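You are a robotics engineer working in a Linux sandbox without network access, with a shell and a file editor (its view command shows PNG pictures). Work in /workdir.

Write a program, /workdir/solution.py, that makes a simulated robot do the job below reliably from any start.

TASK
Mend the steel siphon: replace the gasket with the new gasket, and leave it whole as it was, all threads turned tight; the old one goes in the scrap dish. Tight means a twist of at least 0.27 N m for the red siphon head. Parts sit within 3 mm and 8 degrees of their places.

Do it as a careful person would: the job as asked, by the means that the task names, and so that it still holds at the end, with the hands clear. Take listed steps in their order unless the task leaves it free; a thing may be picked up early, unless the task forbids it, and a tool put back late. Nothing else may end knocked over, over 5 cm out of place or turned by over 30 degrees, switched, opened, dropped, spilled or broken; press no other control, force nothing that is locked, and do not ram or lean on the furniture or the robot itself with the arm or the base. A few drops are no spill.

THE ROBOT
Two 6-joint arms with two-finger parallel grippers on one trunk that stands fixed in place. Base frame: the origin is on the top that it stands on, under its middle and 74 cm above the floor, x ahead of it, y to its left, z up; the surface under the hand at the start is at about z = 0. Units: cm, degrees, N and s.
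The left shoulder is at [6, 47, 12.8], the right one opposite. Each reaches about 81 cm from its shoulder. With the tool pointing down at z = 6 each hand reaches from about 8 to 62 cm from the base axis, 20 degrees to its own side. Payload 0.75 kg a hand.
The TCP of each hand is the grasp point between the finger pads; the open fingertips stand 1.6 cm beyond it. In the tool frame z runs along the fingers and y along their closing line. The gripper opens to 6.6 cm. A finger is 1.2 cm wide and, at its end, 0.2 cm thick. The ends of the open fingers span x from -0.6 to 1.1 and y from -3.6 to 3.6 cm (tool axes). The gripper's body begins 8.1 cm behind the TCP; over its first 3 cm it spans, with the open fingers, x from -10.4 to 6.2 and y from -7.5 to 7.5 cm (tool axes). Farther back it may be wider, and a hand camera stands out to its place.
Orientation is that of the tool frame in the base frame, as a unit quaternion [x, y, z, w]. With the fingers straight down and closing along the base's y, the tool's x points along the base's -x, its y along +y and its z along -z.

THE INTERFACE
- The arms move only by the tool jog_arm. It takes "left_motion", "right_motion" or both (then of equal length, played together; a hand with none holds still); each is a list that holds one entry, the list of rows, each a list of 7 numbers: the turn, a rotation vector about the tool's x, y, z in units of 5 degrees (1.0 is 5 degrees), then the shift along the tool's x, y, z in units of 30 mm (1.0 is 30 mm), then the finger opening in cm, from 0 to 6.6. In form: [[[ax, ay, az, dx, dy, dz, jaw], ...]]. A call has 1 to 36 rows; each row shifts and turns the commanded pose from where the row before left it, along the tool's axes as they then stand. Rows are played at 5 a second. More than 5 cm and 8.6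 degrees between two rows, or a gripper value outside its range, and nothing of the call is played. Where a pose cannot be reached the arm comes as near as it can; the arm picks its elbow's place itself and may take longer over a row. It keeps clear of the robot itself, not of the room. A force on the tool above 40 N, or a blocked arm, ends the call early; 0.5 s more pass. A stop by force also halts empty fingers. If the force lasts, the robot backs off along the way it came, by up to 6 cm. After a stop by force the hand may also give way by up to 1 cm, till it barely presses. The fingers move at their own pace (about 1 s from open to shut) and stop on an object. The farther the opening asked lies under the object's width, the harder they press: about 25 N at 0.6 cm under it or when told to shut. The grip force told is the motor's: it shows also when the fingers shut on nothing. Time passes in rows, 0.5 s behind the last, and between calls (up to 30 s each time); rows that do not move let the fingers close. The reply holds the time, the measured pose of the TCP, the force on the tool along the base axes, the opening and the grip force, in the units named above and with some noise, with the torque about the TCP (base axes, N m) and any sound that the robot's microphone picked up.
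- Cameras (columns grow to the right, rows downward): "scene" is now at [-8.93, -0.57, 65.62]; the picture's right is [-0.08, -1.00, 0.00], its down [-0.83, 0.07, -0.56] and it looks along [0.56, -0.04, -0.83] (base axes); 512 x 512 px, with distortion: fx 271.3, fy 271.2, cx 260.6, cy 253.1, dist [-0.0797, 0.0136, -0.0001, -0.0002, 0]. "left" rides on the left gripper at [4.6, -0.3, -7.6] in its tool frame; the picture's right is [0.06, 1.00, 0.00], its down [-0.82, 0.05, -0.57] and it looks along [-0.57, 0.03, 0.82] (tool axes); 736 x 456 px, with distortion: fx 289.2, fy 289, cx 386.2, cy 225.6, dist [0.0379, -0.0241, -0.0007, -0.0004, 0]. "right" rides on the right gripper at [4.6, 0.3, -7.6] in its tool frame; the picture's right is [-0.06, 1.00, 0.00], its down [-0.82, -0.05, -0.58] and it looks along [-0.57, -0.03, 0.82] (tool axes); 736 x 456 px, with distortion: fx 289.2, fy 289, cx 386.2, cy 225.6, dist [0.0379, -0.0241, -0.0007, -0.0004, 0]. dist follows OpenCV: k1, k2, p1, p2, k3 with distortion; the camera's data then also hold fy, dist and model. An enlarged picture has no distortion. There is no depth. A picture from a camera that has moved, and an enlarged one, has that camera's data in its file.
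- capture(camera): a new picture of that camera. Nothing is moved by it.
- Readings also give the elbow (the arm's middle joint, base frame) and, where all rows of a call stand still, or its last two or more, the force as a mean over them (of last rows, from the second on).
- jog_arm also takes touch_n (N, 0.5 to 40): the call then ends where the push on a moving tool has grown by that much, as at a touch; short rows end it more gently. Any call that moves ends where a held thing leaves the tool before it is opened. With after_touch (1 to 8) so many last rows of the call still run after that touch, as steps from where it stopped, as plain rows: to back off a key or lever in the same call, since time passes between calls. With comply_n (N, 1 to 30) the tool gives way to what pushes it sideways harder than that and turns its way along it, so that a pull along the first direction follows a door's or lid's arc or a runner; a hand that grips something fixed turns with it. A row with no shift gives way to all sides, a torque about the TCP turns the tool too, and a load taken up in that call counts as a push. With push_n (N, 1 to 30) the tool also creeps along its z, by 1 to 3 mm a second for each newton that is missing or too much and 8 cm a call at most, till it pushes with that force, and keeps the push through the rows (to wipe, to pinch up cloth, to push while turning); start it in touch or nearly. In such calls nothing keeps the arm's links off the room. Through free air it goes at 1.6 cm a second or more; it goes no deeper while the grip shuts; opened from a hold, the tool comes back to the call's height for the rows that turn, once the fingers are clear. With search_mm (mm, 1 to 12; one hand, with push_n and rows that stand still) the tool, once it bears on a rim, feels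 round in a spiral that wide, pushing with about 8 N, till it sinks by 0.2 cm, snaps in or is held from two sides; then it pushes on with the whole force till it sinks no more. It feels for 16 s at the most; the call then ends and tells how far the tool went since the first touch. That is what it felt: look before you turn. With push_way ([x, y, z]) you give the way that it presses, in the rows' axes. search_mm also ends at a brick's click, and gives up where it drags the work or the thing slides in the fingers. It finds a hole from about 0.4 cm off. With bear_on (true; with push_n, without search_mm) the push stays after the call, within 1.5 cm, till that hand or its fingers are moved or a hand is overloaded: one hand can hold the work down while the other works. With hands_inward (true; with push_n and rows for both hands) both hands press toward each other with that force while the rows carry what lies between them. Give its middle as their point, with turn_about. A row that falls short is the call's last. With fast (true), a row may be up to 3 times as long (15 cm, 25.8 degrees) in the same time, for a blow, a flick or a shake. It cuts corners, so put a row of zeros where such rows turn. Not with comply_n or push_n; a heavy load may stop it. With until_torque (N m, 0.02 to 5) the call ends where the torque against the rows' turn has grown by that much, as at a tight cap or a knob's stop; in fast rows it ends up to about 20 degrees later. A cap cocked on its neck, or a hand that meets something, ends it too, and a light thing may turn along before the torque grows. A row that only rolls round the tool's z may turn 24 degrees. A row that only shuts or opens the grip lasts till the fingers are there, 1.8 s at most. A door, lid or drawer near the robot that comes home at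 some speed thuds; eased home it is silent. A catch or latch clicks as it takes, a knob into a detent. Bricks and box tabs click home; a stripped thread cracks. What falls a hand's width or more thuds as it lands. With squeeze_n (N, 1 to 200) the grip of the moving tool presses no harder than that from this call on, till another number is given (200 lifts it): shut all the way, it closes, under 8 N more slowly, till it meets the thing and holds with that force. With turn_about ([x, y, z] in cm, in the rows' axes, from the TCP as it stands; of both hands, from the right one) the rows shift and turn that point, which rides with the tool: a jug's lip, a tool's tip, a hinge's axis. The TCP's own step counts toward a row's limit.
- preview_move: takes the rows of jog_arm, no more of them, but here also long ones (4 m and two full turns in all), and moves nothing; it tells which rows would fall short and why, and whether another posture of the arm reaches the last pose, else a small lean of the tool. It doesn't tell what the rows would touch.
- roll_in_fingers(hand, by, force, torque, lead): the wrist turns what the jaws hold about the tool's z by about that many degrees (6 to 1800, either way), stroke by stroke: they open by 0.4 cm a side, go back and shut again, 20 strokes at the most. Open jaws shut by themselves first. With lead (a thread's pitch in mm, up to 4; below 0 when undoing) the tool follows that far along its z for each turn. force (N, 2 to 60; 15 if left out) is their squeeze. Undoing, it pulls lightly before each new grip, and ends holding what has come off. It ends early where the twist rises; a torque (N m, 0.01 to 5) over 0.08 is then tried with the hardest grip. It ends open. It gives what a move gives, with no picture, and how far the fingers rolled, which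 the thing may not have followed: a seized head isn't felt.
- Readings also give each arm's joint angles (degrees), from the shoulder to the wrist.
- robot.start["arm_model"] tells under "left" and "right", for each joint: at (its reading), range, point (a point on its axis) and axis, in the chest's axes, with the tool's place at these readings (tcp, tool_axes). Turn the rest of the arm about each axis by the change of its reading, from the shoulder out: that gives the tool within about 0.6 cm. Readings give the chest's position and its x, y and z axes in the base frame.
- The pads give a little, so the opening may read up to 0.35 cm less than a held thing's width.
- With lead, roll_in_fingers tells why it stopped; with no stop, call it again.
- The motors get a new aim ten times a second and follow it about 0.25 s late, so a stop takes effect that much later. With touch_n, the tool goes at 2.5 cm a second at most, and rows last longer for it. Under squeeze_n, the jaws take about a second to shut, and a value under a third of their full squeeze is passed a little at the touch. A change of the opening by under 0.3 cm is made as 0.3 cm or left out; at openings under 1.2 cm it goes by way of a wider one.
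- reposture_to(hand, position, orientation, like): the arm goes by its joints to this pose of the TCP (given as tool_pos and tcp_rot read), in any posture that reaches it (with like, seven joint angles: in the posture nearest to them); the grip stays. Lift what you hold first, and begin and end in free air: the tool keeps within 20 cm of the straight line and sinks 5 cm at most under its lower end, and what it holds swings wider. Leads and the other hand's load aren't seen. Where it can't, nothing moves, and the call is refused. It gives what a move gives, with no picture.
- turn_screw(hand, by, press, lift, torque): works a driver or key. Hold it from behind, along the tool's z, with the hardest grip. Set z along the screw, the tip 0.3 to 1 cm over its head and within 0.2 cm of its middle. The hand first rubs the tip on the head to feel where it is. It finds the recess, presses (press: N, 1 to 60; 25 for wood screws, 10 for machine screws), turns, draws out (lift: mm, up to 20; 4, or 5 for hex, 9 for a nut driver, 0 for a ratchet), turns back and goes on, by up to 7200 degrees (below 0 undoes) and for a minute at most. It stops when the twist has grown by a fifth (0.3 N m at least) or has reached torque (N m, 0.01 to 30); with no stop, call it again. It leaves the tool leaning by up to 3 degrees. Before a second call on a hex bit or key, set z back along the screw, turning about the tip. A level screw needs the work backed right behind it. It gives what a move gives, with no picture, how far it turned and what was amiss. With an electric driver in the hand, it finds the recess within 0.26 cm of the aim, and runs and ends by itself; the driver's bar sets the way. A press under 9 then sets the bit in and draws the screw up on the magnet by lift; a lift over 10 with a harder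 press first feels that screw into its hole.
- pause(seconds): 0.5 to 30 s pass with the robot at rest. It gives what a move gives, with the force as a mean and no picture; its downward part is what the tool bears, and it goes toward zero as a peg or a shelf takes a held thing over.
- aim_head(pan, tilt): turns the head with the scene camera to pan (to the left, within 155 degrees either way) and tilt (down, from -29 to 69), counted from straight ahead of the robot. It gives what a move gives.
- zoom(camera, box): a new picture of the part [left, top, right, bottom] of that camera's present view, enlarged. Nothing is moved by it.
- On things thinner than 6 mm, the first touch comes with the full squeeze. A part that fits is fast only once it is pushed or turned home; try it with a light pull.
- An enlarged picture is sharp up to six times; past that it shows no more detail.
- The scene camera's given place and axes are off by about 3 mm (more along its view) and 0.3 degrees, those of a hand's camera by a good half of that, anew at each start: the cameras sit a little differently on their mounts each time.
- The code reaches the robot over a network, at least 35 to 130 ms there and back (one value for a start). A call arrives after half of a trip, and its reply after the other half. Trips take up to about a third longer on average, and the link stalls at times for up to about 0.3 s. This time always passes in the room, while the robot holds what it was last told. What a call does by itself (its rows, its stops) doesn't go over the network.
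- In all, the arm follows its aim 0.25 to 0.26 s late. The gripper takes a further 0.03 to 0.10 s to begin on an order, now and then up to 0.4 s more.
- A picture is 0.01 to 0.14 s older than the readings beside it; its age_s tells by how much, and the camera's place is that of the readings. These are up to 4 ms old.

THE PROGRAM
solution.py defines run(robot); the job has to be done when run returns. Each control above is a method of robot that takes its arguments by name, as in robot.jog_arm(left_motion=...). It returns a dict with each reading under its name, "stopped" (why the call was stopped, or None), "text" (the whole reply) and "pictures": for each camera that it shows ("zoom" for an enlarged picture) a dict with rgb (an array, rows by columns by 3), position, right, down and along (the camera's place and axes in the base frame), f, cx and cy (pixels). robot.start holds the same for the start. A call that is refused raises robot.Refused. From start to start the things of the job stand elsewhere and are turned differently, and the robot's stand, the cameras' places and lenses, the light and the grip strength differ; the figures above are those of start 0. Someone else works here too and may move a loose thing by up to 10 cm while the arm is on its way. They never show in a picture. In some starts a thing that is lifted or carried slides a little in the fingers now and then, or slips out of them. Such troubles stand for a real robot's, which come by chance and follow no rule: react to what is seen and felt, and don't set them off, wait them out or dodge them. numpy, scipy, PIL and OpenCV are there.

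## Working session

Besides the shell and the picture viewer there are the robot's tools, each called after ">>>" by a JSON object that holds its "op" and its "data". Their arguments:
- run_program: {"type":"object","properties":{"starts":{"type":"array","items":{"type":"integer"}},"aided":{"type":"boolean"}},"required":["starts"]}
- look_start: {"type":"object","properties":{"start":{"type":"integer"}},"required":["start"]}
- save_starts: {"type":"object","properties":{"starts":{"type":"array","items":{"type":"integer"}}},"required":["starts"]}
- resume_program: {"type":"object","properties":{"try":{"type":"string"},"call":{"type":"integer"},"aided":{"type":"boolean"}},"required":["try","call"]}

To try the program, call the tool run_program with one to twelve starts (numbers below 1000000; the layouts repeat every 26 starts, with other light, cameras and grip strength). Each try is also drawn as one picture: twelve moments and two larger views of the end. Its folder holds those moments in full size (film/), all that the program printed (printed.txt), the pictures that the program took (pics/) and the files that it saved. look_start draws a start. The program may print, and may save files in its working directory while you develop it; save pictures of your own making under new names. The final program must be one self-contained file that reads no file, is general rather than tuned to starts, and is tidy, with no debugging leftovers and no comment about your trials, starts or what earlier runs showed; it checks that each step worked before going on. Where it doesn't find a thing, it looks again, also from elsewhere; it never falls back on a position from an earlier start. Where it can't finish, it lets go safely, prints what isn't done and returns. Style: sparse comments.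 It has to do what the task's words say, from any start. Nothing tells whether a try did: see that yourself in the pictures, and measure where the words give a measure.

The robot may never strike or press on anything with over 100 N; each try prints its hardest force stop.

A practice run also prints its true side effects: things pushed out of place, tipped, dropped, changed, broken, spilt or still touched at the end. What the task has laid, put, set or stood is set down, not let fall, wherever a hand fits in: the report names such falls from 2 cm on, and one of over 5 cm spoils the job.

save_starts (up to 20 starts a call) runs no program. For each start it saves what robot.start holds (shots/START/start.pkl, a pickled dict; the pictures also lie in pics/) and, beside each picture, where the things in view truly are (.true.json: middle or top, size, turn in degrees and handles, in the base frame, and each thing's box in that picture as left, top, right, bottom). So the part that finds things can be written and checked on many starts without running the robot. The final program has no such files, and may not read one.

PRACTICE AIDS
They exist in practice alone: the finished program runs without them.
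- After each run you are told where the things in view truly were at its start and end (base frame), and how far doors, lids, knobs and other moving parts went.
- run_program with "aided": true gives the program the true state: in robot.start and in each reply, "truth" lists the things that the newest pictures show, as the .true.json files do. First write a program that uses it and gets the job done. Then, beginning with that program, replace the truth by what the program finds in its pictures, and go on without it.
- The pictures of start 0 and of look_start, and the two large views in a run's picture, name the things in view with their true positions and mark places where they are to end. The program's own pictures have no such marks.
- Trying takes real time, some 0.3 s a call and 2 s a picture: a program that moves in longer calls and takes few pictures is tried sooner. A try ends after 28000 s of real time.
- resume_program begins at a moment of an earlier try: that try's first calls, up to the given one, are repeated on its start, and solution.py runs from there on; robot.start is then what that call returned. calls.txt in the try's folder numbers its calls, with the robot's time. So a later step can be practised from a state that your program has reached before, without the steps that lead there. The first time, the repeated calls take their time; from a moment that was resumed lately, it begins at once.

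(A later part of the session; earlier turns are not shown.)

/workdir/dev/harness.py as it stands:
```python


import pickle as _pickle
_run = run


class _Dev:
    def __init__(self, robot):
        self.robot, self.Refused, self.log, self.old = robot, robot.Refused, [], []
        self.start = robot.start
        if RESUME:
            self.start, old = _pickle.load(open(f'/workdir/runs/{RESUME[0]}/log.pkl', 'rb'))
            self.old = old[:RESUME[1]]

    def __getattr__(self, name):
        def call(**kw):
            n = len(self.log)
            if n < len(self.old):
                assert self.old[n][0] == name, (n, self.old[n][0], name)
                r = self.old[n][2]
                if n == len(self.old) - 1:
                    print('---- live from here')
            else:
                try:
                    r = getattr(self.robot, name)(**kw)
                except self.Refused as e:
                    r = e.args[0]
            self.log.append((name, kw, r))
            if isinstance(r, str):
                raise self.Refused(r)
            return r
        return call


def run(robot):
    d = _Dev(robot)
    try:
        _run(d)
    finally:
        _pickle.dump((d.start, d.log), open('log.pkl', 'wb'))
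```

```bash
cd /workdir; ls; wc -l src/*.py dev/*.py; cat mk.sh
```

```text
__pycache__
build.sh
dev
last.sh
mk.sh
mont.py
pics
runs
shots
solution.py
src
start0
   382 src/a_arm.py
   343 src/b_vis.py
    79 src/c_shapes.py
   246 src/d_world.py
   467 src/e_job.py
   229 dev/base.py
    89 dev/debug.py
    28 dev/e1.py
    12 dev/e2.py
    47 dev/e3.py
    19 dev/e4.py
    92 dev/e5.py
   114 dev/e6.py
   124 dev/e7.py
   150 dev/e8.py
     9 dev/e9.py
    30 dev/geo1.py
    40 dev/harness.py
    78 dev/mock.py
    32 dev/plantest.py
    15 dev/shapes.py
     8 dev/sub.py
    80 dev/t.py
    52 dev/tools.py
   256 dev/vis.py
   223 dev/vis_old.py
  3244 total
cd /workdir; cat src/[a-z]_*.py > solution.py
if [ "$1" = final ]; then python3 -m py_compile solution.py && echo built final; exit; fi
cat dev/debug.py >> solution.py
if [ -n "$1" ]; then echo "RESUME=('$1',$2)" >> solution.py; else echo "RESUME=None" >> solution.py; fi
cat dev/harness.py >> solution.py; python3 -m py_compile solution.py && echo built
```

```bash
cd /workdir; cat src/a_arm.py
```

```text
"""Replaces the gasket of a soda siphon.

The left hand unscrews the head and changes the gaskets while the right hand holds the dip tube with its valve and
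spring. The motors' readings are some degrees off, so every grasp and fit is measured in pictures first.
"""
from contextlib import suppress
from copy import copy

import cv2
import numpy as np
from scipy.spatial import ConvexHull, KDTree
from scipy.spatial.transform import Rotation

UP = np.array([0.0, 0.0, 1.0])
FLAT = np.array([1.0, 1.0, 0.0])
EYE = np.eye(3)
OPEN = 6.6
STIFFNESS = np.array([0.75, 3.5, 3.0, 0.7, 0.65, 0.4])  # N m per degree of each joint
MISREADING = np.array([0.6, 0.7, 0.8, 2.0, 2.0, 3.0])  # degrees that each joint's reading may be off


class Miss(Exception):
    """A step did not work."""


def norm(v):
    return float(np.linalg.norm(v))


def unit(v):
    return np.asarray(v, float) / norm(v)


def wrap(angle, period=360):
    return (angle + period / 2) % period - period / 2


def turn(degrees):
    return cv2.Rodrigues(np.radians(np.asarray(degrees, float)))[0]


def turn_of(R):
    return np.degrees(Rotation.from_matrix(R).as_rotvec())


def heading(v):
    return float(np.degrees(np.arctan2(v[1], v[0])))


def toward(azimuth):
    return turn(UP * azimuth)[:, 0]


def tool_axes(azimuth, pitch=90, roll=0):
    """Fingers toward `azimuth` and `pitch` below level; with no roll the camera is underneath or behind."""
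    return turn(UP * azimuth) @ turn([0, 90 + pitch, 0]) @ turn(UP * roll)


class Chain:
    """The kinematics of an arm's six joints."""

    def __init__(self, model, chest):
        self.live = [i for i, axis in enumerate(model['axis']) if norm(axis) > 0.5]
        self.home, self.limits, points, axes = (np.array(model[k], float)[self.live] for k in ('at', 'range', 'point', 'axis'))
        self.points = points + chest
        self.axes = axes / np.linalg.norm(axes, axis=1, keepdims=True)
        self.tcp = np.array(model['tcp'], float) + chest
        self.R = Rotation.from_matrix(np.array(model['tool_axes'], float).T).as_matrix()
        self.shoulder = self.points[1]
        self.upper, self.fore = norm(self.points[2] - self.points[1]), norm(self.points[4] - self.points[2])
        self.hand = norm(self.tcp - self.points[4])

    def links(self, q):
        """The tool's pose, and a point and the direction of each joint's axis."""
        R, t, points, axes = EYE, np.zeros(3), [], []
        for point, axis, angle in zip(self.points, self.axes, q - self.home):
            points.append(R @ point + t)
            axes.append(R @ axis)
            R = R @ turn(axis * angle)
            t = points[-1] - R @ point
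        return R @ self.tcp + t, R @ self.R, np.array(points), np.array(axes)

    def pose(self, q):
        return self.links(q)[:2]

    def solve(self, p, R, q):
        q = np.array(q, float)
        for _ in range(60):
            at, axes_now, points, axes = self.links(q)
            error = np.r_[p - at, 20 * np.radians(turn_of(R @ axes_now.T))]
            if norm(error) < 0.005:
                break
            J = np.vstack([np.cross(axes, at - points).T, 20 * axes.T])
            step = np.degrees(np.linalg.solve(J.T @ J + 0.5 * np.eye(6), J.T @ error))
            q = np.clip(q + step * min(1.0, 20 / max(np.abs(step).max(), 1e-9)), *self.limits.T)
        return q

    def posture(self, p, R, wrist=(0, 70)):
        """Joint angles for a pose, with the forearm's roll and the wrist's bend near `wrist`; None if out of reach."""
        q = np.array([heading(p - self.shoulder) * np.sign(self.axes[0, 2]), 0, 100, *wrist, 0])
        _, axes_now, _, axes = self.links(q)
        q[5] = np.clip(heading(axes_now.T @ R[:, 0]) * np.sign(axes[5] @ axes_now[:, 2]), -170, 170)
        q = self.solve(p, R, q)
        at, axes_now = self.pose(q)
        room = min((q - self.limits[:, 0]).min(), (self.limits[:, 1] - q).min())
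        return q if norm(at - p) + norm(turn_of(R @ axes_now.T)) < 0.2 and room > 5 else None


class Link:
    """Calls the robot and keeps its newest readings."""

    def __init__(self, robot):
        self.robot, self.state = robot, dict(robot.start)
        self.arms = [Arm(self, side) for side in ('left', 'right')]

    def call(self, control, **arguments):
        try:
            reply = getattr(self.robot, control)(**arguments)
        except self.robot.Refused as refusal:
            raise Miss(f'{control} was refused: {refusal}') from refusal
        self.state.update(reply)
        for arm in self.arms:
            if f'{arm.side}_tool_pos' in reply:
                arm.read()
        return reply

    def picture(self, camera, box=None):
        if box is None:
            return View(self.call('capture', camera=camera)['pictures'][camera])
        return View(self.call('zoom', camera=camera, box=box)['pictures']['zoom'])


class Arm:
    """Moves one arm in true poses, making up for reading errors, sag and joint friction."""

    def __init__(self, link, side):
        self.link, self.side = link, side
        self.chain = Chain(link.state['arm_model'][side], np.array(link.state['chest position'], float))
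        self.offsets, self.load, self.way, self.trim = np.zeros((4, 6))
        self.jaw = OPEN
        self.held, self.gauged_at = None, None
        self.read()
        self.command, self.aim = self.reading(), self.q
        self.mount = self.camera = View(link.state['pictures'][side]).seen_from(*self.command)

    def told(self, name):
        return np.array(self.link.state[f'{self.side}_{name}'], float)

    def reading(self):
        return self.told('tool_pos'), Rotation.from_quat(self.told('tcp_rot')).as_matrix()

    def read(self):
        self.q = self.chain.solve(*self.reading(), self.told('joint angles')[self.chain.live])

    @property
    def gap(self):
        return float(self.told('finger_gap'))

    @property
    def at(self):
        return self.pose(self.q)[0]

    @property
    def goal(self):
        return self.pose(self.aim)

    def pose(self, q):
        return self.chain.pose(q + self.offsets)

    def frame(self, changes=()):
        return self.pose(self.q + (changes[self] if self in changes else 0))

    def adopt(self, change):
        self.offsets, self.gauged_at = self.offsets + change, self.q

    def doubt(self):
        """How far the offsets may be off; that grows with the way from where they were last measured."""
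        if self.gauged_at is None:
            return MISREADING
        return MISREADING * min(0.15 + np.abs(self.q - self.gauged_at)[:5].max() / 100, 0.6)

    def bodies(self, q, gap):
        """The gripper and the links as they stand at the true joint angles q."""
        p, R, points, _ = self.chain.links(q)
        hand = fingers(gap, FINGER_BULK) + [(block, np.zeros(3), EYE) for block in GRIPPER]
        links = []
        for start, end in ((points[1], points[2]), (points[2], points[4])):
            along, across = unit(end - start), unit(np.cross(end - start, UP + 1e-6))
            links.append((LINK, start, np.column_stack([across, np.cross(along, across), along])))
        return [(shape, p + R @ place, R @ axes) for shape, place, axes in hand] + links[::-1]

    def azimuth(self, p):
        return heading(p - self.chain.shoulder)

    def leaned(self, p, R):
        """R, leaning outward just enough for the arm to reach p."""
        chain = self.chain
        axis = unit(np.cross(p - chain.shoulder, UP))
        for angle in np.arange(0, 45, 0.5):
            tilted = turn(axis * angle) @ R
            if norm(p - chain.hand * tilted[:, 2] - chain.shoulder) < chain.upper + chain.fore - 1.2:
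                break
        return tilted

    def raised(self, q, height):
        """The true joint angles that hold the tool at least that high over where q has it."""
        p, R = self.chain.pose(q)
        p = p + UP * max(height - p[2], 0)
        return self.chain.solve(p, self.leaned(p, R), q)

    def backed(self, q, distance):
        p, R = self.chain.pose(q)
        p = p - distance * R[:, 2]
        return self.chain.solve(p, self.leaned(p, R), q)

    def carrying(self, p, yaw):
        """The tool's pose that has the held thing upright at p, or as nearly upright as the arm's reach allows."""
        R = turn(UP * yaw) @ self.held.R.T
        R = self.leaned(p - R @ self.held.p, R)
        return p - R @ self.held.p, R

    def lead(self, q):
        """How far the command has to lie beyond q."""
        p, _, points, axes = self.chain.links(q)
        sag = np.zeros(6)
        sag[1:3] = 0.0205 * np.cross(0.75 * points[4] + 0.25 * p - points[1:3], UP) @ axes[1]
        sag[3:5] = 0.011 * axes[3:5] @ np.cross(p - points[4], UP)
        friction = np.array([0.2, 0.15 + 0.5 * abs(sag[1]), 0.4, 0.2, 0.07, 0.12])
        return sag + friction * self.way + self.trim + self.load

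    def play(self, poses, **options):
        rows = []
        for p, R in poses:
            p0, R0 = self.command
            w = turn_of(R0.T @ R)
            n = int(max(norm(p - p0) / 4.5, norm(w) / 8.2)) + 1
            for k in range(n):
                shift = (p - p0) @ R0 @ turn(w * k / n)
                rows.append([*map(float, w / n / 5), *map(float, shift / n / 3), float(self.jaw)])
            self.command = p, R
        for k in range(0, len(rows), 36):
            reply = self.link.call('jog_arm', **{f'{self.side}_motion': [rows[k:k + 36]]}, **options)
            trouble = reply['stopped'] or ('out of reach' in reply['text'] and 'it could not reach its aim')
            if trouble:
                self.aim, self.command = self.q, self.reading()
                self.load[:] = 0
            if self.held and self.gap < self.held.width - 1.2:
                lost, self.held = self.held, None
                lost.on = lost.p = None
                raise Miss(f'the {lost.name} slipped out of the {self.side} hand')
            if trouble:
                raise Miss(f'the {self.side} arm stopped: {trouble}')

    def follow(self, path, start=None):
        last, poses = self.aim if start is None else start, []
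        for q in path:
            self.way = np.clip(self.way + (q - last) / 0.06, -1, 1)
            poses.append(self.chain.pose(q + self.lead(q)))
            last = q
        self.aim = last
        self.play(poses)

    @staticmethod
    def eased(seconds):
        u = np.linspace(0, 1, int(seconds * 6.25) + 2)[1:]
        return u - 0.25 * np.sin(2 * np.pi * u) / (2 * np.pi)

    def line(self, p, R=None, speed=10.0, rest=0):
        p0, R0 = self.goal
        w = np.zeros(3) if R is None else turn_of(R @ R0.T)
        q, path = self.aim + self.offsets, []
        for s in self.eased(max(norm(p - p0) / speed, norm(w) / 35)):
            q = self.chain.solve(p0 + s * (p - p0), turn(s * w) @ R0, q)
            path.append(q - self.offsets)
        self.follow(path + path[-1:] * rest)

    def back(self, distance, speed=8.0):
        self.line(*self.chain.pose(self.backed(self.aim + self.offsets, distance)), speed=speed)

    def step(self, shift, speed=10.0, rest=0):
        self.line(self.goal[0] + shift, speed=speed, rest=rest)

    def swing(self, q, speed=35.0):
        """Goes by the joints to the readings q."""
        self.follow([self.aim + s * (q - self.aim) for s in self.eased(np.abs(q - self.aim).max() / speed)])

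    def rolled(self, degrees):
        """The aim with the last joint turned, anticlockwise as seen from behind the tool."""
        _, R, _, axes = self.chain.links(self.aim)
        return self.aim - np.eye(6)[5] * degrees * np.sign(axes[5] @ R[:, 2])

    def roll(self, degrees):
        self.swing(self.rolled(degrees), speed=48)

    def wiggle(self, degrees):
        self.follow([self.rolled(degrees * share) for share in (0.5, 1, 1, 0.5, 0, -0.5, -1, -1, -0.5, 0)])

    def twist(self):
        """The torque that resists a clockwise roll."""
        return -float(self.told('moment') @ self.reading()[1][:, 2])

    def settle(self, tolerance=0.05):
        p, R = self.goal
        for _ in range(4):
            q = self.q
            at, axes = self.pose(q)
            if norm(p - at) < tolerance and norm(turn_of(R @ axes.T)) < 8 * tolerance:
                break
            error = self.aim - q
            short = (np.abs(self.way) > 0.9) & (error * self.way > 0)
            self.trim = np.clip(0.9 * self.trim + 0.3 * error * short, -1, 1)
            self.follow([self.aim], start=q)

    def reposture(self, q):
        """Goes to the readings q in one move of the robot's own, which also sets its commanded pose anew."""
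        self.way, self.trim, self.load = np.zeros((3, 6))
        p, R = self.chain.pose(q + self.lead(q))
        like = np.zeros(7)
        like[self.chain.live] = q
        self.link.call('reposture_to', hand=self.side, position=p.tolist(),
                       orientation=Rotation.from_matrix(R).as_quat().tolist(), like=like.tolist())
        self.command, self.aim = (p, R), q
        if np.abs(self.q - q).max() > 15:
            self.aim = self.q
            raise Miss(f'the {self.side} arm did not reach its posture')

    def grip(self, jaw, squeeze=200):
        self.jaw = jaw
        self.play([self.command] * 2, squeeze_n=squeeze)

    def hold(self, thing):
        """Notes that a thing is now between the fingers, which have centred it."""
        (p, R), (origin, axes) = thing.frame(), self.frame()
        if thing.yaws == (0,):
            R = turn(UP * (heading(axes[:, 1]) - 90))
        thing.on, thing.p, thing.R = self, (p - origin) @ axes * [1, 0, 1], axes.T @ R
        self.held = thing

    def release(self, jaw=OPEN):
        self.held = None
        self.grip(jaw)

    def press(self, newtons):
        """Leans on the joints so that the tool pushes down with that force where it stands."""
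        p, _, points, axes = self.chain.links(self.aim)
        self.load = np.cross(axes, p - points) @ (-UP * newtons) / 100 / STIFFNESS
        self.follow([self.aim] * 2)

    def lag(self):
        return self.at[2] - self.goal[0][2]

    def lower(self, most):
        """Sinks in small steps until the tool is held up; tells whether it was, within `most`."""
        least = np.inf
        for _ in range(int(most / 0.2) + 3):
            self.step(-0.2 * UP, speed=2)
            least = min(least, self.lag(), 0.15)
            if self.lag() > least + 0.35:
                self.step(UP * (self.lag() - 0.1), speed=2)
                return True
        return False

    def look(self, box=None):
        """A picture of the hand's camera, placed in the tool's frame."""
        taken = self.link.picture(self.side, box)
        R = taken.R.T @ self.mount.R
        self.q = self.chain.solve(taken.p - R @ self.mount.p, R, self.q)
        view = taken.moved(self.camera.p, self.camera.R)
        view.arm, view.q, view.cover = self, self.q, (copy(view), fingers(self.gap, FINGER_BULK))
        return view

    def placed(self, view, change=0.0):
        return view.carried(*self.pose(view.q + change))

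    def calibrate_camera(self):
        """Finds how the camera sits on its mount from where it sees the fingertips."""
        view = self.link.picture(self.side).moved(self.mount.p, self.mount.R)
        tips = fingers(self.gap, FINGER_TIP) + fingers(self.gap, FINGER_ROOT)
        x, agreeing, wanted = fit(lambda x: [(view.shifted(x), tips)], [0.2] * 6, (24, 12, 6, 3))
        if agreeing.sum() < 0.6 * wanted.sum():
            raise Miss(f'the {self.side} camera does not show its fingertips clearly')
        self.camera = view.shifted(x)
```

```bash
cd /workdir; cat src/b_vis.py src/c_shapes.py
```

```text
# Weights of red, green and blue that make each material bright; at a border the earlier material is sought.
TINTS = {'brass': (0.5, 2.0, -2.5), 'white': (0, 0, 2.0), 'red': (1.5, -1.5, 0), 'black': (-0.5, -0.5, -0.5),
         'hole': (-0.7, -0.7, -0.7), 'wood': (2.5, 0, -2.5), 'grey': (-0.6, -0.6, -0.6), 'blue': (-1.5, 0, 1.5), 'light': (0.33, 0.34, 0.33)}


class View:
    """A picture with its camera; the rows of R are right, down and along."""

    def __init__(self, picture):
        self.rgb = np.asarray(picture['rgb'])[..., :3]
        self.p = np.array(picture['position'], float)
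        self.R = Rotation.from_matrix(np.array([picture[k] for k in ('right', 'down', 'along')], float)).as_matrix()
        self.f = np.array([picture['f'], picture.get('fy', picture['f'])], float)
        self.c = np.array([picture['cx'], picture['cy']], float) - 0.5
        self.dist = np.array(picture.get('dist', np.zeros(5)), float)
        self.size = np.array(self.rgb.shape[1::-1])
        self.smooth = cv2.GaussianBlur(self.rgb.astype(np.float32), (0, 0), 0.8)
        few = self.smooth[::4, ::4].reshape(-1, 3)
        self.level = max(float(np.percentile(few.max(1), 85)), 40.0)
        self.table = np.median(few[few.max(1) > 0.7 * few.max(1).mean()], axis=0) + 1
        self.channels, self.arm, self.q, self.cover = {}, None, None, None

    def moved(self, p, R):
        view = copy(self)
        view.p, view.R = p, R
        return view

    def shifted(self, x):
        return self.moved(self.p + x[:3], self.R @ turn(x[3:6]).T)

    def seen_from(self, p, R):
        return self.moved((self.p - p) @ R, self.R @ R)

    def carried(self, p, R):
        return self.moved(p + R @ self.p, self.R @ R.T)

    def project(self, points):
        c = (np.asarray(points, float) - self.p) @ self.R.T
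        z = np.maximum(c[..., 2], 1e-3)
        x, y = c[..., 0] / z, c[..., 1] / z
        k1, k2, p1, p2, k3 = self.dist
        r2 = np.minimum(x * x + y * y, 3.0)
        g = 1 + r2 * (k1 + r2 * (k2 + r2 * k3))
        u = x * g + 2 * p1 * x * y + p2 * (r2 + 2 * x * x)
        v = y * g + p1 * (r2 + 2 * y * y) + 2 * p2 * x * y
        return np.stack([u, v], -1) * self.f + self.c

    def rays(self, uv):
        K = np.array([[self.f[0], 0, self.c[0]], [0, self.f[1], self.c[1]], [0, 0, 1]])
        flat = cv2.undistortPoints(np.asarray(uv, float).reshape(-1, 1, 2), K, self.dist).reshape(-1, 2)
        d = np.column_stack([flat, np.ones(len(flat))]) @ self.R
        return d / np.linalg.norm(d, axis=1, keepdims=True)

    def box(self, point, radius):
        """The part of the picture to enlarge for a look at what lies within `radius` of a point."""
        half = self.size * np.clip(radius * self.f[1] / norm(point - self.p) / self.size[1], 1 / 12, 0.5)
        middle = np.clip(self.project(point), half, self.size - half)
        return [int(round(c)) for c in (*(middle - half), *(middle + half))]

    def channel(self, stuff):
        if stuff not in self.channels:
            self.channels[stuff] = self.smooth @ np.array(TINTS[stuff], np.float32) / self.level
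        return self.channels[stuff]

    def sample(self, stuff, uv):
        flat = np.asarray(uv, np.float32).reshape(-1, uv.shape[-2], 2)
        values = cv2.remap(self.channel(stuff), flat[..., 0], flat[..., 1], cv2.INTER_LINEAR, borderMode=cv2.BORDER_REPLICATE)
        return values.reshape(uv.shape[:-1])

    def shows(self, uv):
        """Which pixels lie in the picture and are not covered by the camera's own fingers."""
        inside = np.all((uv >= 3) & (uv <= self.size - 4), axis=-1)
        if self.cover and inside.any():
            inside[inside] = stuff_at(*self.cover, uv[inside])[0] == ''
        return inside

    def mask(self, stuff):
        r, g, b = np.moveaxis(self.smooth / self.table, 2, 0)
        return {'red': (g < 0.52 * r) & (r > 0.2),
                'blue': (b > 1.4 * r) & (b > 0.25),
                'wood': (b < 0.78 * r) & (g > 0.6 * r) & (g < 0.93 * r) & (r > 0.35),
                'grey': (g > 0.25) & (g < 0.72) & (abs(r - g) < 0.15 * g) & (b > 0.9 * g) & (b < 1.4 * g)}[stuff]

    def blobs(self, stuff, height, least, most):
        """The middles of the patches of a colour whose area (in square cm) fits a thing at that height."""
        mask = self.mask(stuff).astype(np.uint8)
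        for operation in (cv2.MORPH_CLOSE, cv2.MORPH_OPEN):
            mask = cv2.morphologyEx(mask, operation, np.ones((3, 3), np.uint8))
        _, _, stats, middles = cv2.connectedComponentsWithStats(mask)
        found = []
        for pixels, d in zip(stats[1:, 4], self.rays(middles)[1:]):
            far = (height - self.p[2]) / min(d[2], -1e-6)
            if 0 < far < 130 and least < pixels * (d @ self.R[2]) ** 3 * far ** 2 / self.f.prod() < most:
                found.append(self.p + far * d)
        return found


class Lathe:
    """A turned shape: (radius, height, material of the piece that starts there), bottom to top."""

    def __init__(self, *profile):
        self.rz = np.array([p[:2] for p in profile], float)
        self.stuff = [p[2] for p in profile[:-1]]
        self.middle = UP * self.rz[:, 1].mean()

    def points(self, s):
        i = s[:, 0].astype(int)
        r, z = (self.rz[i] + s[:, 1:2] * (self.rz[i + 1] - self.rz[i])).T
        return np.column_stack([r * np.cos(s[:, 2]), r * np.sin(s[:, 2]), z])

    def surface(self):
        return self.points(np.array([(i, t, a) for i, (start, end) in enumerate(zip(self.rz, self.rz[1:]))
                                     for t in np.arange(0, 1, 2 / norm(end - start))
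                                     for a in np.arange(0, 6.2, 1.5 / max(start[0], end[0], 1))]))

    def borders(self, eye, step):
        """Places (piece, fraction, angle) on rims and flanks, and a neighbour of each along its line."""
        places, beside = [], []
        distance, bearing = max(np.hypot(*eye[:2]), 1e-6), np.arctan2(eye[1], eye[0])
        for i, ((r0, z0), (r1, z1)) in enumerate(zip(self.rz, self.rz[1:])):
            if r0 > 0:
                a = np.linspace(0, 2 * np.pi, int(np.clip(2 * np.pi * r0 / step, 16, 90)), endpoint=False)
                places.append(np.column_stack([0 * a + i, 0 * a, a]))
                beside.append(places[-1] + [0, 0, 0.01])
            cosine = (r0 - (r1 - r0) / (z1 - z0) * (z0 - eye[2])) / distance if z1 != z0 else 1
            if abs(cosine) < 1:
                n = int(np.clip(np.hypot(r1 - r0, z1 - z0) / step, 1, 40))
                t = (np.arange(n) + 0.5) / n
                for side in (-1, 1):
                    places.append(np.column_stack([0 * t + i, t, 0 * t + bearing + side * np.arccos(cosine)]))
                    beside.append(places[-1] + [0, 0.01, 0])
        return np.vstack(places), np.vstack(beside)

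    def cast(self, o, d):
        """The distance to the first hit of each ray, and the piece that it hits."""
        best, piece = np.full(len(d), np.inf), np.zeros(len(d), int)
        with np.errstate(all='ignore'):
            for i, ((r0, z0), (r1, z1)) in enumerate(zip(self.rz, self.rz[1:])):
                if z1 == z0:
                    t = (z0 - o[2]) / d[:, 2]
                    r = np.hypot(o[0] + t * d[:, 0], o[1] + t * d[:, 1])
                    hits = [(t, (r - r0) * (r - r1) <= 0)]
                else:
                    k = (r1 - r0) / (z1 - z0)
                    r = r0 + k * (o[2] - z0)
                    a = d[:, 0] ** 2 + d[:, 1] ** 2 - (k * d[:, 2]) ** 2
                    b = d[:, :2] @ o[:2] - k * r * d[:, 2]
                    root = np.sqrt(b * b - a * (o[:2] @ o[:2] - r * r))
                    hits = [(t, (o[2] + t * d[:, 2] - z0) * (o[2] + t * d[:, 2] - z1) <= 0)
                            for t in ((-b - root) / a, (-b + root) / a)]
                for t, within in hits:
                    nearer = within & (t > 0) & (t < best)
                    best[nearer], piece[nearer] = t[nearer], i
        return best, piece


class Hull:
    """A convex shape of one material around the corners of some blocks (xs, ys, zs)."""

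    def __init__(self, stuff, *blocks):
        self.corners = np.array([(x, y, z) for xs, ys, zs in blocks for x in xs for y in ys for z in zs], float)
        self.stuff, self.hull, self.middle = [stuff], ConvexHull(self.corners), self.corners.mean(0)

    def points(self, s):
        a, b = self.corners[s[:, 0].astype(int)], self.corners[s[:, 2].astype(int)]
        return a + s[:, 1:2] * (b - a)

    def edges(self, between, step):
        """Places (corner, fraction, corner) along the edges between a face and those of its neighbours that are marked."""
        places = []
        for i, k in zip(*np.nonzero(between)):
            a, b = np.delete(self.hull.simplices[i], k)
            n = int(np.clip(norm(self.corners[a] - self.corners[b]) / step, 1, 20))
            places += [(a, t, b) for t in (np.arange(n) + 0.5) / n]
        return np.array(places).reshape(-1, 3)

    def surface(self):
        normals = self.hull.equations[:, :3] @ [1, 2.3, 4.9]
        return np.vstack([self.corners, self.points(self.edges(normals[:, None] > normals[self.hull.neighbors] + 1e-6, 1.5))])

    def distance(self, points):
        """At most the distance from the nearest of the points."""
        return (points @ self.hull.equations[:, :3].T + self.hull.equations[:, 3]).max(1).min()

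    def borders(self, eye, step):
        """Places on the silhouette, and a neighbour of each along its line."""
        facing = self.hull.equations @ np.append(eye, 1) > 0
        places = self.edges(facing[:, None] & ~facing[self.hull.neighbors], step)
        return places, places + [0, 0.01, 0]

    def cast(self, o, d):
        slope = d @ self.hull.equations[:, :3].T
        with np.errstate(all='ignore'):
            t = -(self.hull.equations @ np.append(o, 1)) / slope
        near, far = np.where(slope < 0, t, -np.inf).max(1), np.where(slope >= 0, t, np.inf).min(1)
        return np.where((near > 0) & (near <= far), near, np.inf), np.zeros(len(d), int)


def stuff_at(view, bodies, uv):
    """The material that each pixel should show, and how far off it is. A body is (shape, place, axes)."""
    d = view.rays(uv)
    stuff, best = np.full(len(d), '', object), np.full(len(d), np.inf)
    for shape, p, axes in bodies:
        back = np.linalg.inv(axes)
        t, piece = shape.cast(back @ (view.p - p), d @ back.T)
        nearer = t < best
        stuff[nearer], best[nearer] = np.array(shape.stuff, object)[piece[nearer]], t[nearer]
    return stuff, best


class Outline:
    """The borders between materials that a view should show of some bodies, and where it does show them."""

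    def __init__(self, view, bodies):
        found = []
        for k, (shape, p, axes) in enumerate(bodies):
            if set(shape.stuff) == {'vague'}:
                continue
            eye = np.linalg.solve(axes, view.p - p)
            places, beside = shape.borders(eye, 7 * norm(eye - shape.middle) / view.f[0])
            local = shape.points(places)
            world = local @ axes.T + p
            uv = view.project(world)
            keep = view.shows(uv) & ((world - view.p) @ view.R[2] > 1)
            if not keep.any():
                continue
            local, world, uv = local[keep], world[keep], uv[keep]
            n = (view.project(shape.points(beside[keep]) @ axes.T + p) - uv)[:, ::-1] * [1, -1]
            n /= np.linalg.norm(n, axis=1, keepdims=True) + 1e-12
            (a, far_a), (b, far_b) = stuff_at(view, bodies, uv - 0.25 * n), stuff_at(view, bodies, uv + 0.25 * n)
            in_front = np.minimum(far_a, far_b) > np.linalg.norm(world - view.p, axis=1) - 0.6
            for i in np.nonzero((a != b) & (a != 'vague') & (b != 'vague') & in_front)[0]:
                stuff = next((s for s in TINTS if s in (a[i], b[i])), None)
                if stuff:
                    found.append((k, local[i], uv[i], n[i] if a[i] == stuff else -n[i], stuff, '' in (a[i], b[i])))
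        nothing = np.zeros(0, int), np.zeros((0, 3)), np.zeros((0, 2)), np.zeros((0, 2)), (), ()
        self.body, self.local, self.uv, self.normal, self.stuff, self.outer = map(np.array, zip(*found) if found else nothing)
        self.view, self.wanted = view, self.body

    def keep(self, which):
        for name in ('body', 'local', 'uv', 'normal', 'stuff', 'outer'):
            setattr(self, name, getattr(self, name)[which])
        return self

    def brightness(self, uv):
        """Samples each border's own channel at its row of pixels."""
        values = np.zeros(uv.shape[:2])
        for stuff in set(self.stuff):
            values[self.stuff == stuff] = self.view.sample(stuff, uv[self.stuff == stuff])
        return values

    def best_shift(self, reach):
        """The shift in the picture that lays the whole outline on the strongest edges, and their strength."""
        step = max(reach / 20, 1.0)
        shifts = np.mgrid[-20:21, -20:21].reshape(2, -1).T * step
        uv, across = self.uv[:, None] + shifts, (1.5 + step) * self.normal[:, None]
        drop = np.clip(self.brightness(uv - across) - self.brightness(uv + across), -0.1, 0.3).mean(0)
        best = np.argmax(drop * (1 - 0.15 * (shifts ** 2).sum(1) / (20 * step) ** 2))
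        return shifts[best], drop[best]

    def seek(self, reach):
        """Moves each border to the nearest strong edge across it, and drops those that have none."""
        if not len(self.body):
            return self
        t = np.arange(-reach - 2, reach + 2.01, 0.5)
        lines = self.uv[:, None] + t[:, None] * self.normal[:, None]
        along = self.normal[:, None, ::-1] * [1, -1]
        level = sum(self.brightness(lines + k * along) for k in (-1.5, 0, 1.5)) / 3
        drop, t = level[:, :-4] - level[:, 4:], t[3:-3]
        peak = (drop[:, 1:-1] >= drop[:, :-2]) & (drop[:, 1:-1] >= drop[:, 2:])
        j = np.argmax(np.where(peak, np.minimum(drop[:, 1:-1], 0.3), 0) * np.exp(-0.5 * (t / reach) ** 2), axis=1)
        i = np.arange(len(j))
        before, top, after = drop[i, j], drop[i, j + 1], drop[i, j + 2]
        fine = 0.25 * np.clip((before - after) / np.minimum(before - 2 * top + after, -1e-6), -1, 1)
        self.uv = self.uv + self.normal * (t[j] + fine)[:, None]
        behind_robot = self.outer & (self.stuff != 'black') & (self.view.sample('light', self.uv + 2.5 * self.normal) < 0.25)
        self.wanted = self.body[~behind_robot]
        return self.keep((top > 0.06) & peak[i, j] & ~behind_robot & self.view.shows(self.uv))

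    def world(self, bodies):
        points = np.zeros_like(self.local)
        for k, (_, p, axes) in enumerate(bodies):
            points[self.body == k] = self.local[self.body == k] @ axes.T + p
        return points

    def errors(self, view, bodies):
        return ((view.project(self.world(bodies)) - self.uv) * self.normal).sum(1)


def likeliest(errors, x, spread, noise, outlier):
    """Robust least squares; `spread` is how far each number is expected to lie from zero."""
    free = np.nonzero(spread)[0]
    x = x.copy()
    for _ in range(3):
        r = errors(x)
        J = np.column_stack([(errors(x + d) - r) / 1e-3 for d in 1e-3 * np.diag(spread)[free]])
        w = 1 / (noise ** 2 * (1 + (r / outlier) ** 2))
        x[free] -= spread[free] * np.linalg.solve(J.T @ (w[:, None] * J) + np.eye(len(free)), J.T @ (w * r) + x[free] / spread[free])
    return x


def rough_fit(model, spread, groups, reach):
    """A first x, from sliding each group of bodies over each picture by up to `reach` cm."""
    x, marks = np.zeros(len(spread)), []
    for k, (view, bodies) in enumerate(model(x)):
        whole = Outline(view, bodies)
        for group in groups:
            outline = copy(whole).keep(np.isin(whole.body, group))
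            if len(outline.uv) >= 8:
                middle = outline.world(bodies).mean(0)
                shift, strength = outline.best_shift(reach * view.f[0] / norm(middle - view.p))
                if strength > 0.08:
                    marks.append((k, outline, view.project(middle) + shift))

    def errors(x):
        scenes = model(x)
        return np.concatenate([scenes[k][0].project(o.world(scenes[k][1]).mean(0)) - uv for k, o, uv in marks])

    for outlier in (30, 10, 4) if marks else ():
        x = likeliest(errors, x, spread, 2.0, outlier)
    return x


def fit(model, spread, reaches=(12, 8, 5, 3), x=None):
    """Fits x so that the outlines of model(x) = [(view, bodies), ...] lie on the pictures' edges.

    Gives x and, for each body, how many places of its outline agree and how many were looked for.
    """
    spread = np.asarray(spread, float)
    x = np.zeros(len(spread)) if x is None else x
    outlines = []

    def errors(x):
        return np.concatenate([o.errors(*scene) for o, scene in zip(outlines, model(x))])

    for reach in reaches:
        outlines = [Outline(*scene).seek(reach) for scene in model(x)]
        x = likeliest(errors, x, spread, max(0.9, reach / 4), max(0.6, reach / 5))
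    agreeing = np.concatenate([o.body for o in outlines])[np.abs(errors(x)) < 1.5]
    wanted, count = np.concatenate([o.wanted for o in outlines]), max(len(bodies) for _, bodies in model(x))
    return x, np.bincount(agreeing, minlength=count), np.bincount(wanted, minlength=count)


def gasket_shape(stuff):
    return Lathe((0, 0, stuff), (1.08, 0, stuff), (1.25, 0.7, stuff), (1.85, 0.7, stuff), (1.85, 1.6, stuff),
                 (0.66, 1.6, 'hole'), (0.55, 1.45, 'hole'), (0.55, 0.1, 'hole'), (0, 0.1))


BOTTLE = [Lathe((0, 0, 'black'), (5.5, 0, 'black'), (5.5, 1.33, 'black'), (5.22, 1.5, 'steel'), (5.22, 12.3, 'steel'),
                (4.9, 13.6, 'steel'), (4.0, 14.8, 'steel'), (2.6, 16.0, 'steel'), (1.85, 16.6, 'steel'),
                (1.85, 18.5, 'steel'), (1.3, 18.5, 'black'), (1.3, 15, 'black'), (0, 15))]
HEAD = [Lathe((2.1, 0, 'vague'), (2.6, 0, 'red'), (2.6, 3.0, 'red'), (1.8, 4.4, 'red'), (1.8, 7.0, 'red'),
              (1.4, 7.4, 'red'), (0, 7.4)),
        Hull('black', ([1.05], [-0.72, 0.72], [7.0, 7.45]), ([6], [-0.72, 0.72], [6.0, 6.4])),
        Hull('vague', ([-1.7, -5], [-0.55, 0.55], [4.6, 5.9]), ([-7.1], [-0.55, 0.55], [3, 4.4]))]
TUBE = [Lathe((0, -15, 'white'), (0.5, -15, 'white'), (0.5, 0, 'white'), (1.8, 0, 'white'), (1.8, 0.9, 'white'),
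              (1.02, 0.9, 'brass'), (1.02, 2.2, 'brass'), (0.75, 2.2, 'vague'), (0.8, 4.4, 'vague'), (0, 4.4))]
STAND = [Lathe((0, 0, 'wood'), (4.45, 0, 'wood'), (4.45, 1.2, 'wood'), (1.5, 1.2, 'wood'), (1.5, 7.5, 'wood'), (0, 7.5))]
DISH = [Hull('blue', ([-6.5, 6.5], [-4.1, 4.1], [2.5]), ([-5.6, 5.6], [-5, 5], [2.5]),
             ([-6.25, 6.25], [-3.85, 3.85], [0]), ([-5.35, 5.35], [-4.75, 4.75], [0]))]
MAST = [Lathe((0, 0, 'vague'), (5.1, 0, 'vague'), (5.1, 5.5, 'vague'), (4.2, 6, 'vague'), (3.5, 10.5, 'vague'), (0, 10.5)),
        Hull('vague', ([-2.5, 2.3], [-2, 2], [9]), ([-18, -8], [-2.2, 2.2], [33]))]
ARM_BASE = Lathe((0, 0, 'vague'), (11, 0, 'vague'), (11, 2.5, 'vague'), (6.5, 2.5, 'vague'), (6.5, 18, 'vague'), (0, 18))

# A finger in the tool's frame, with its pad at y = 0, and the blocks of the gripper's body.
FINGER_TIP = Hull('black', ([-0.18, 0.80], [0, 0.2], [1.67]), ([-0.80, 1.84], [0, 0.65], [-2]))
FINGER_ROOT = Hull('vague', ([-1.0, 2.05], [-0.1, 0.95], [-1.7]), ([-2, 4], [-0.1, 5], [-6]))
FINGER_BULK = Hull('vague', ([-0.35, 0.95], [-0.12, 0.4], [1.85]), ([-0.95, 2.1], [-0.12, 1.2], [-2]),
                   ([-2.8, 3.2], [-0.12, 3.2], [-5]), ([-3, 3], [-0.12, 4.2], [-7.4]))
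GRIPPER = [Hull('vague', block) for block in (([-2.8, 2.8], [-7.5, 7.5], [-10.7, -8.1]), ([0, 6.2], [-1.5, 1.5], [-9.6, -7.3]),
                                              ([-11.3, -3], [-2.3, 2.3], [-14.6, -10.7]), ([-3.3, 3.3], [-3.3, 3.3], [-23, -10.7]))]
LINK = Hull('vague', ([-3.2, 3.2], [-3.2, 3.2], [0, 32]))

RIM, SEAT, FLANGE, HEAD_TIGHT, HEAD_LOOSE = 18.5, 17.8, 19.4, 17.27, 18.17  # heights on the bottle
PITCH = 0.3


def fingers(gap, shape):
    return [(shape, np.array([0, side * gap / 2, 0]), np.diag([1.0, side, 1.0])) for side in (-1, 1)]


def surface(bodies):
    """Points on the surfaces of some bodies."""
    return np.vstack([shape.surface() @ axes.T + p for shape, p, axes in bodies])


class Thing:
    """A thing with its pose on the table, on another thing or in a hand."""

    def __init__(self, name, shapes, patch=None, yaws=(0,), width=0.0):
        self.name, self.shapes, self.patch, self.yaws, self.width = name, shapes, patch, yaws, width
        self.on, self.p, self.R, self.squash = None, None, EYE, EYE

    def frame(self, changes=()):
        """Its pose in the base frame, with `changes` made to it and to what carries it."""
        p, R = self.p, self.R
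        if self in changes:
            p, R = p + changes[self][:3], turn(changes[self][3:]) @ R
        if self.on is None:
            return p, R
        origin, axes = self.on.frame(changes)
        return origin + axes @ p, axes @ R

    def adopt(self, change):
        self.p, self.R = self.p + change[:3], turn(change[3:]) @ self.R

    def bodies(self, changes=()):
        p, R = self.frame(changes)
        return [(shape, p, R @ self.squash) for shape in self.shapes]

    def put(self, on, p, yaw=0.0):
        self.on, self.p, self.R, self.squash = on, np.array(p, float), turn(UP * yaw), EYE

    @property
    def at(self):
        return self.frame()[0]

    @property
    def yaw(self):
        return heading(self.frame()[1][:, 0])
```

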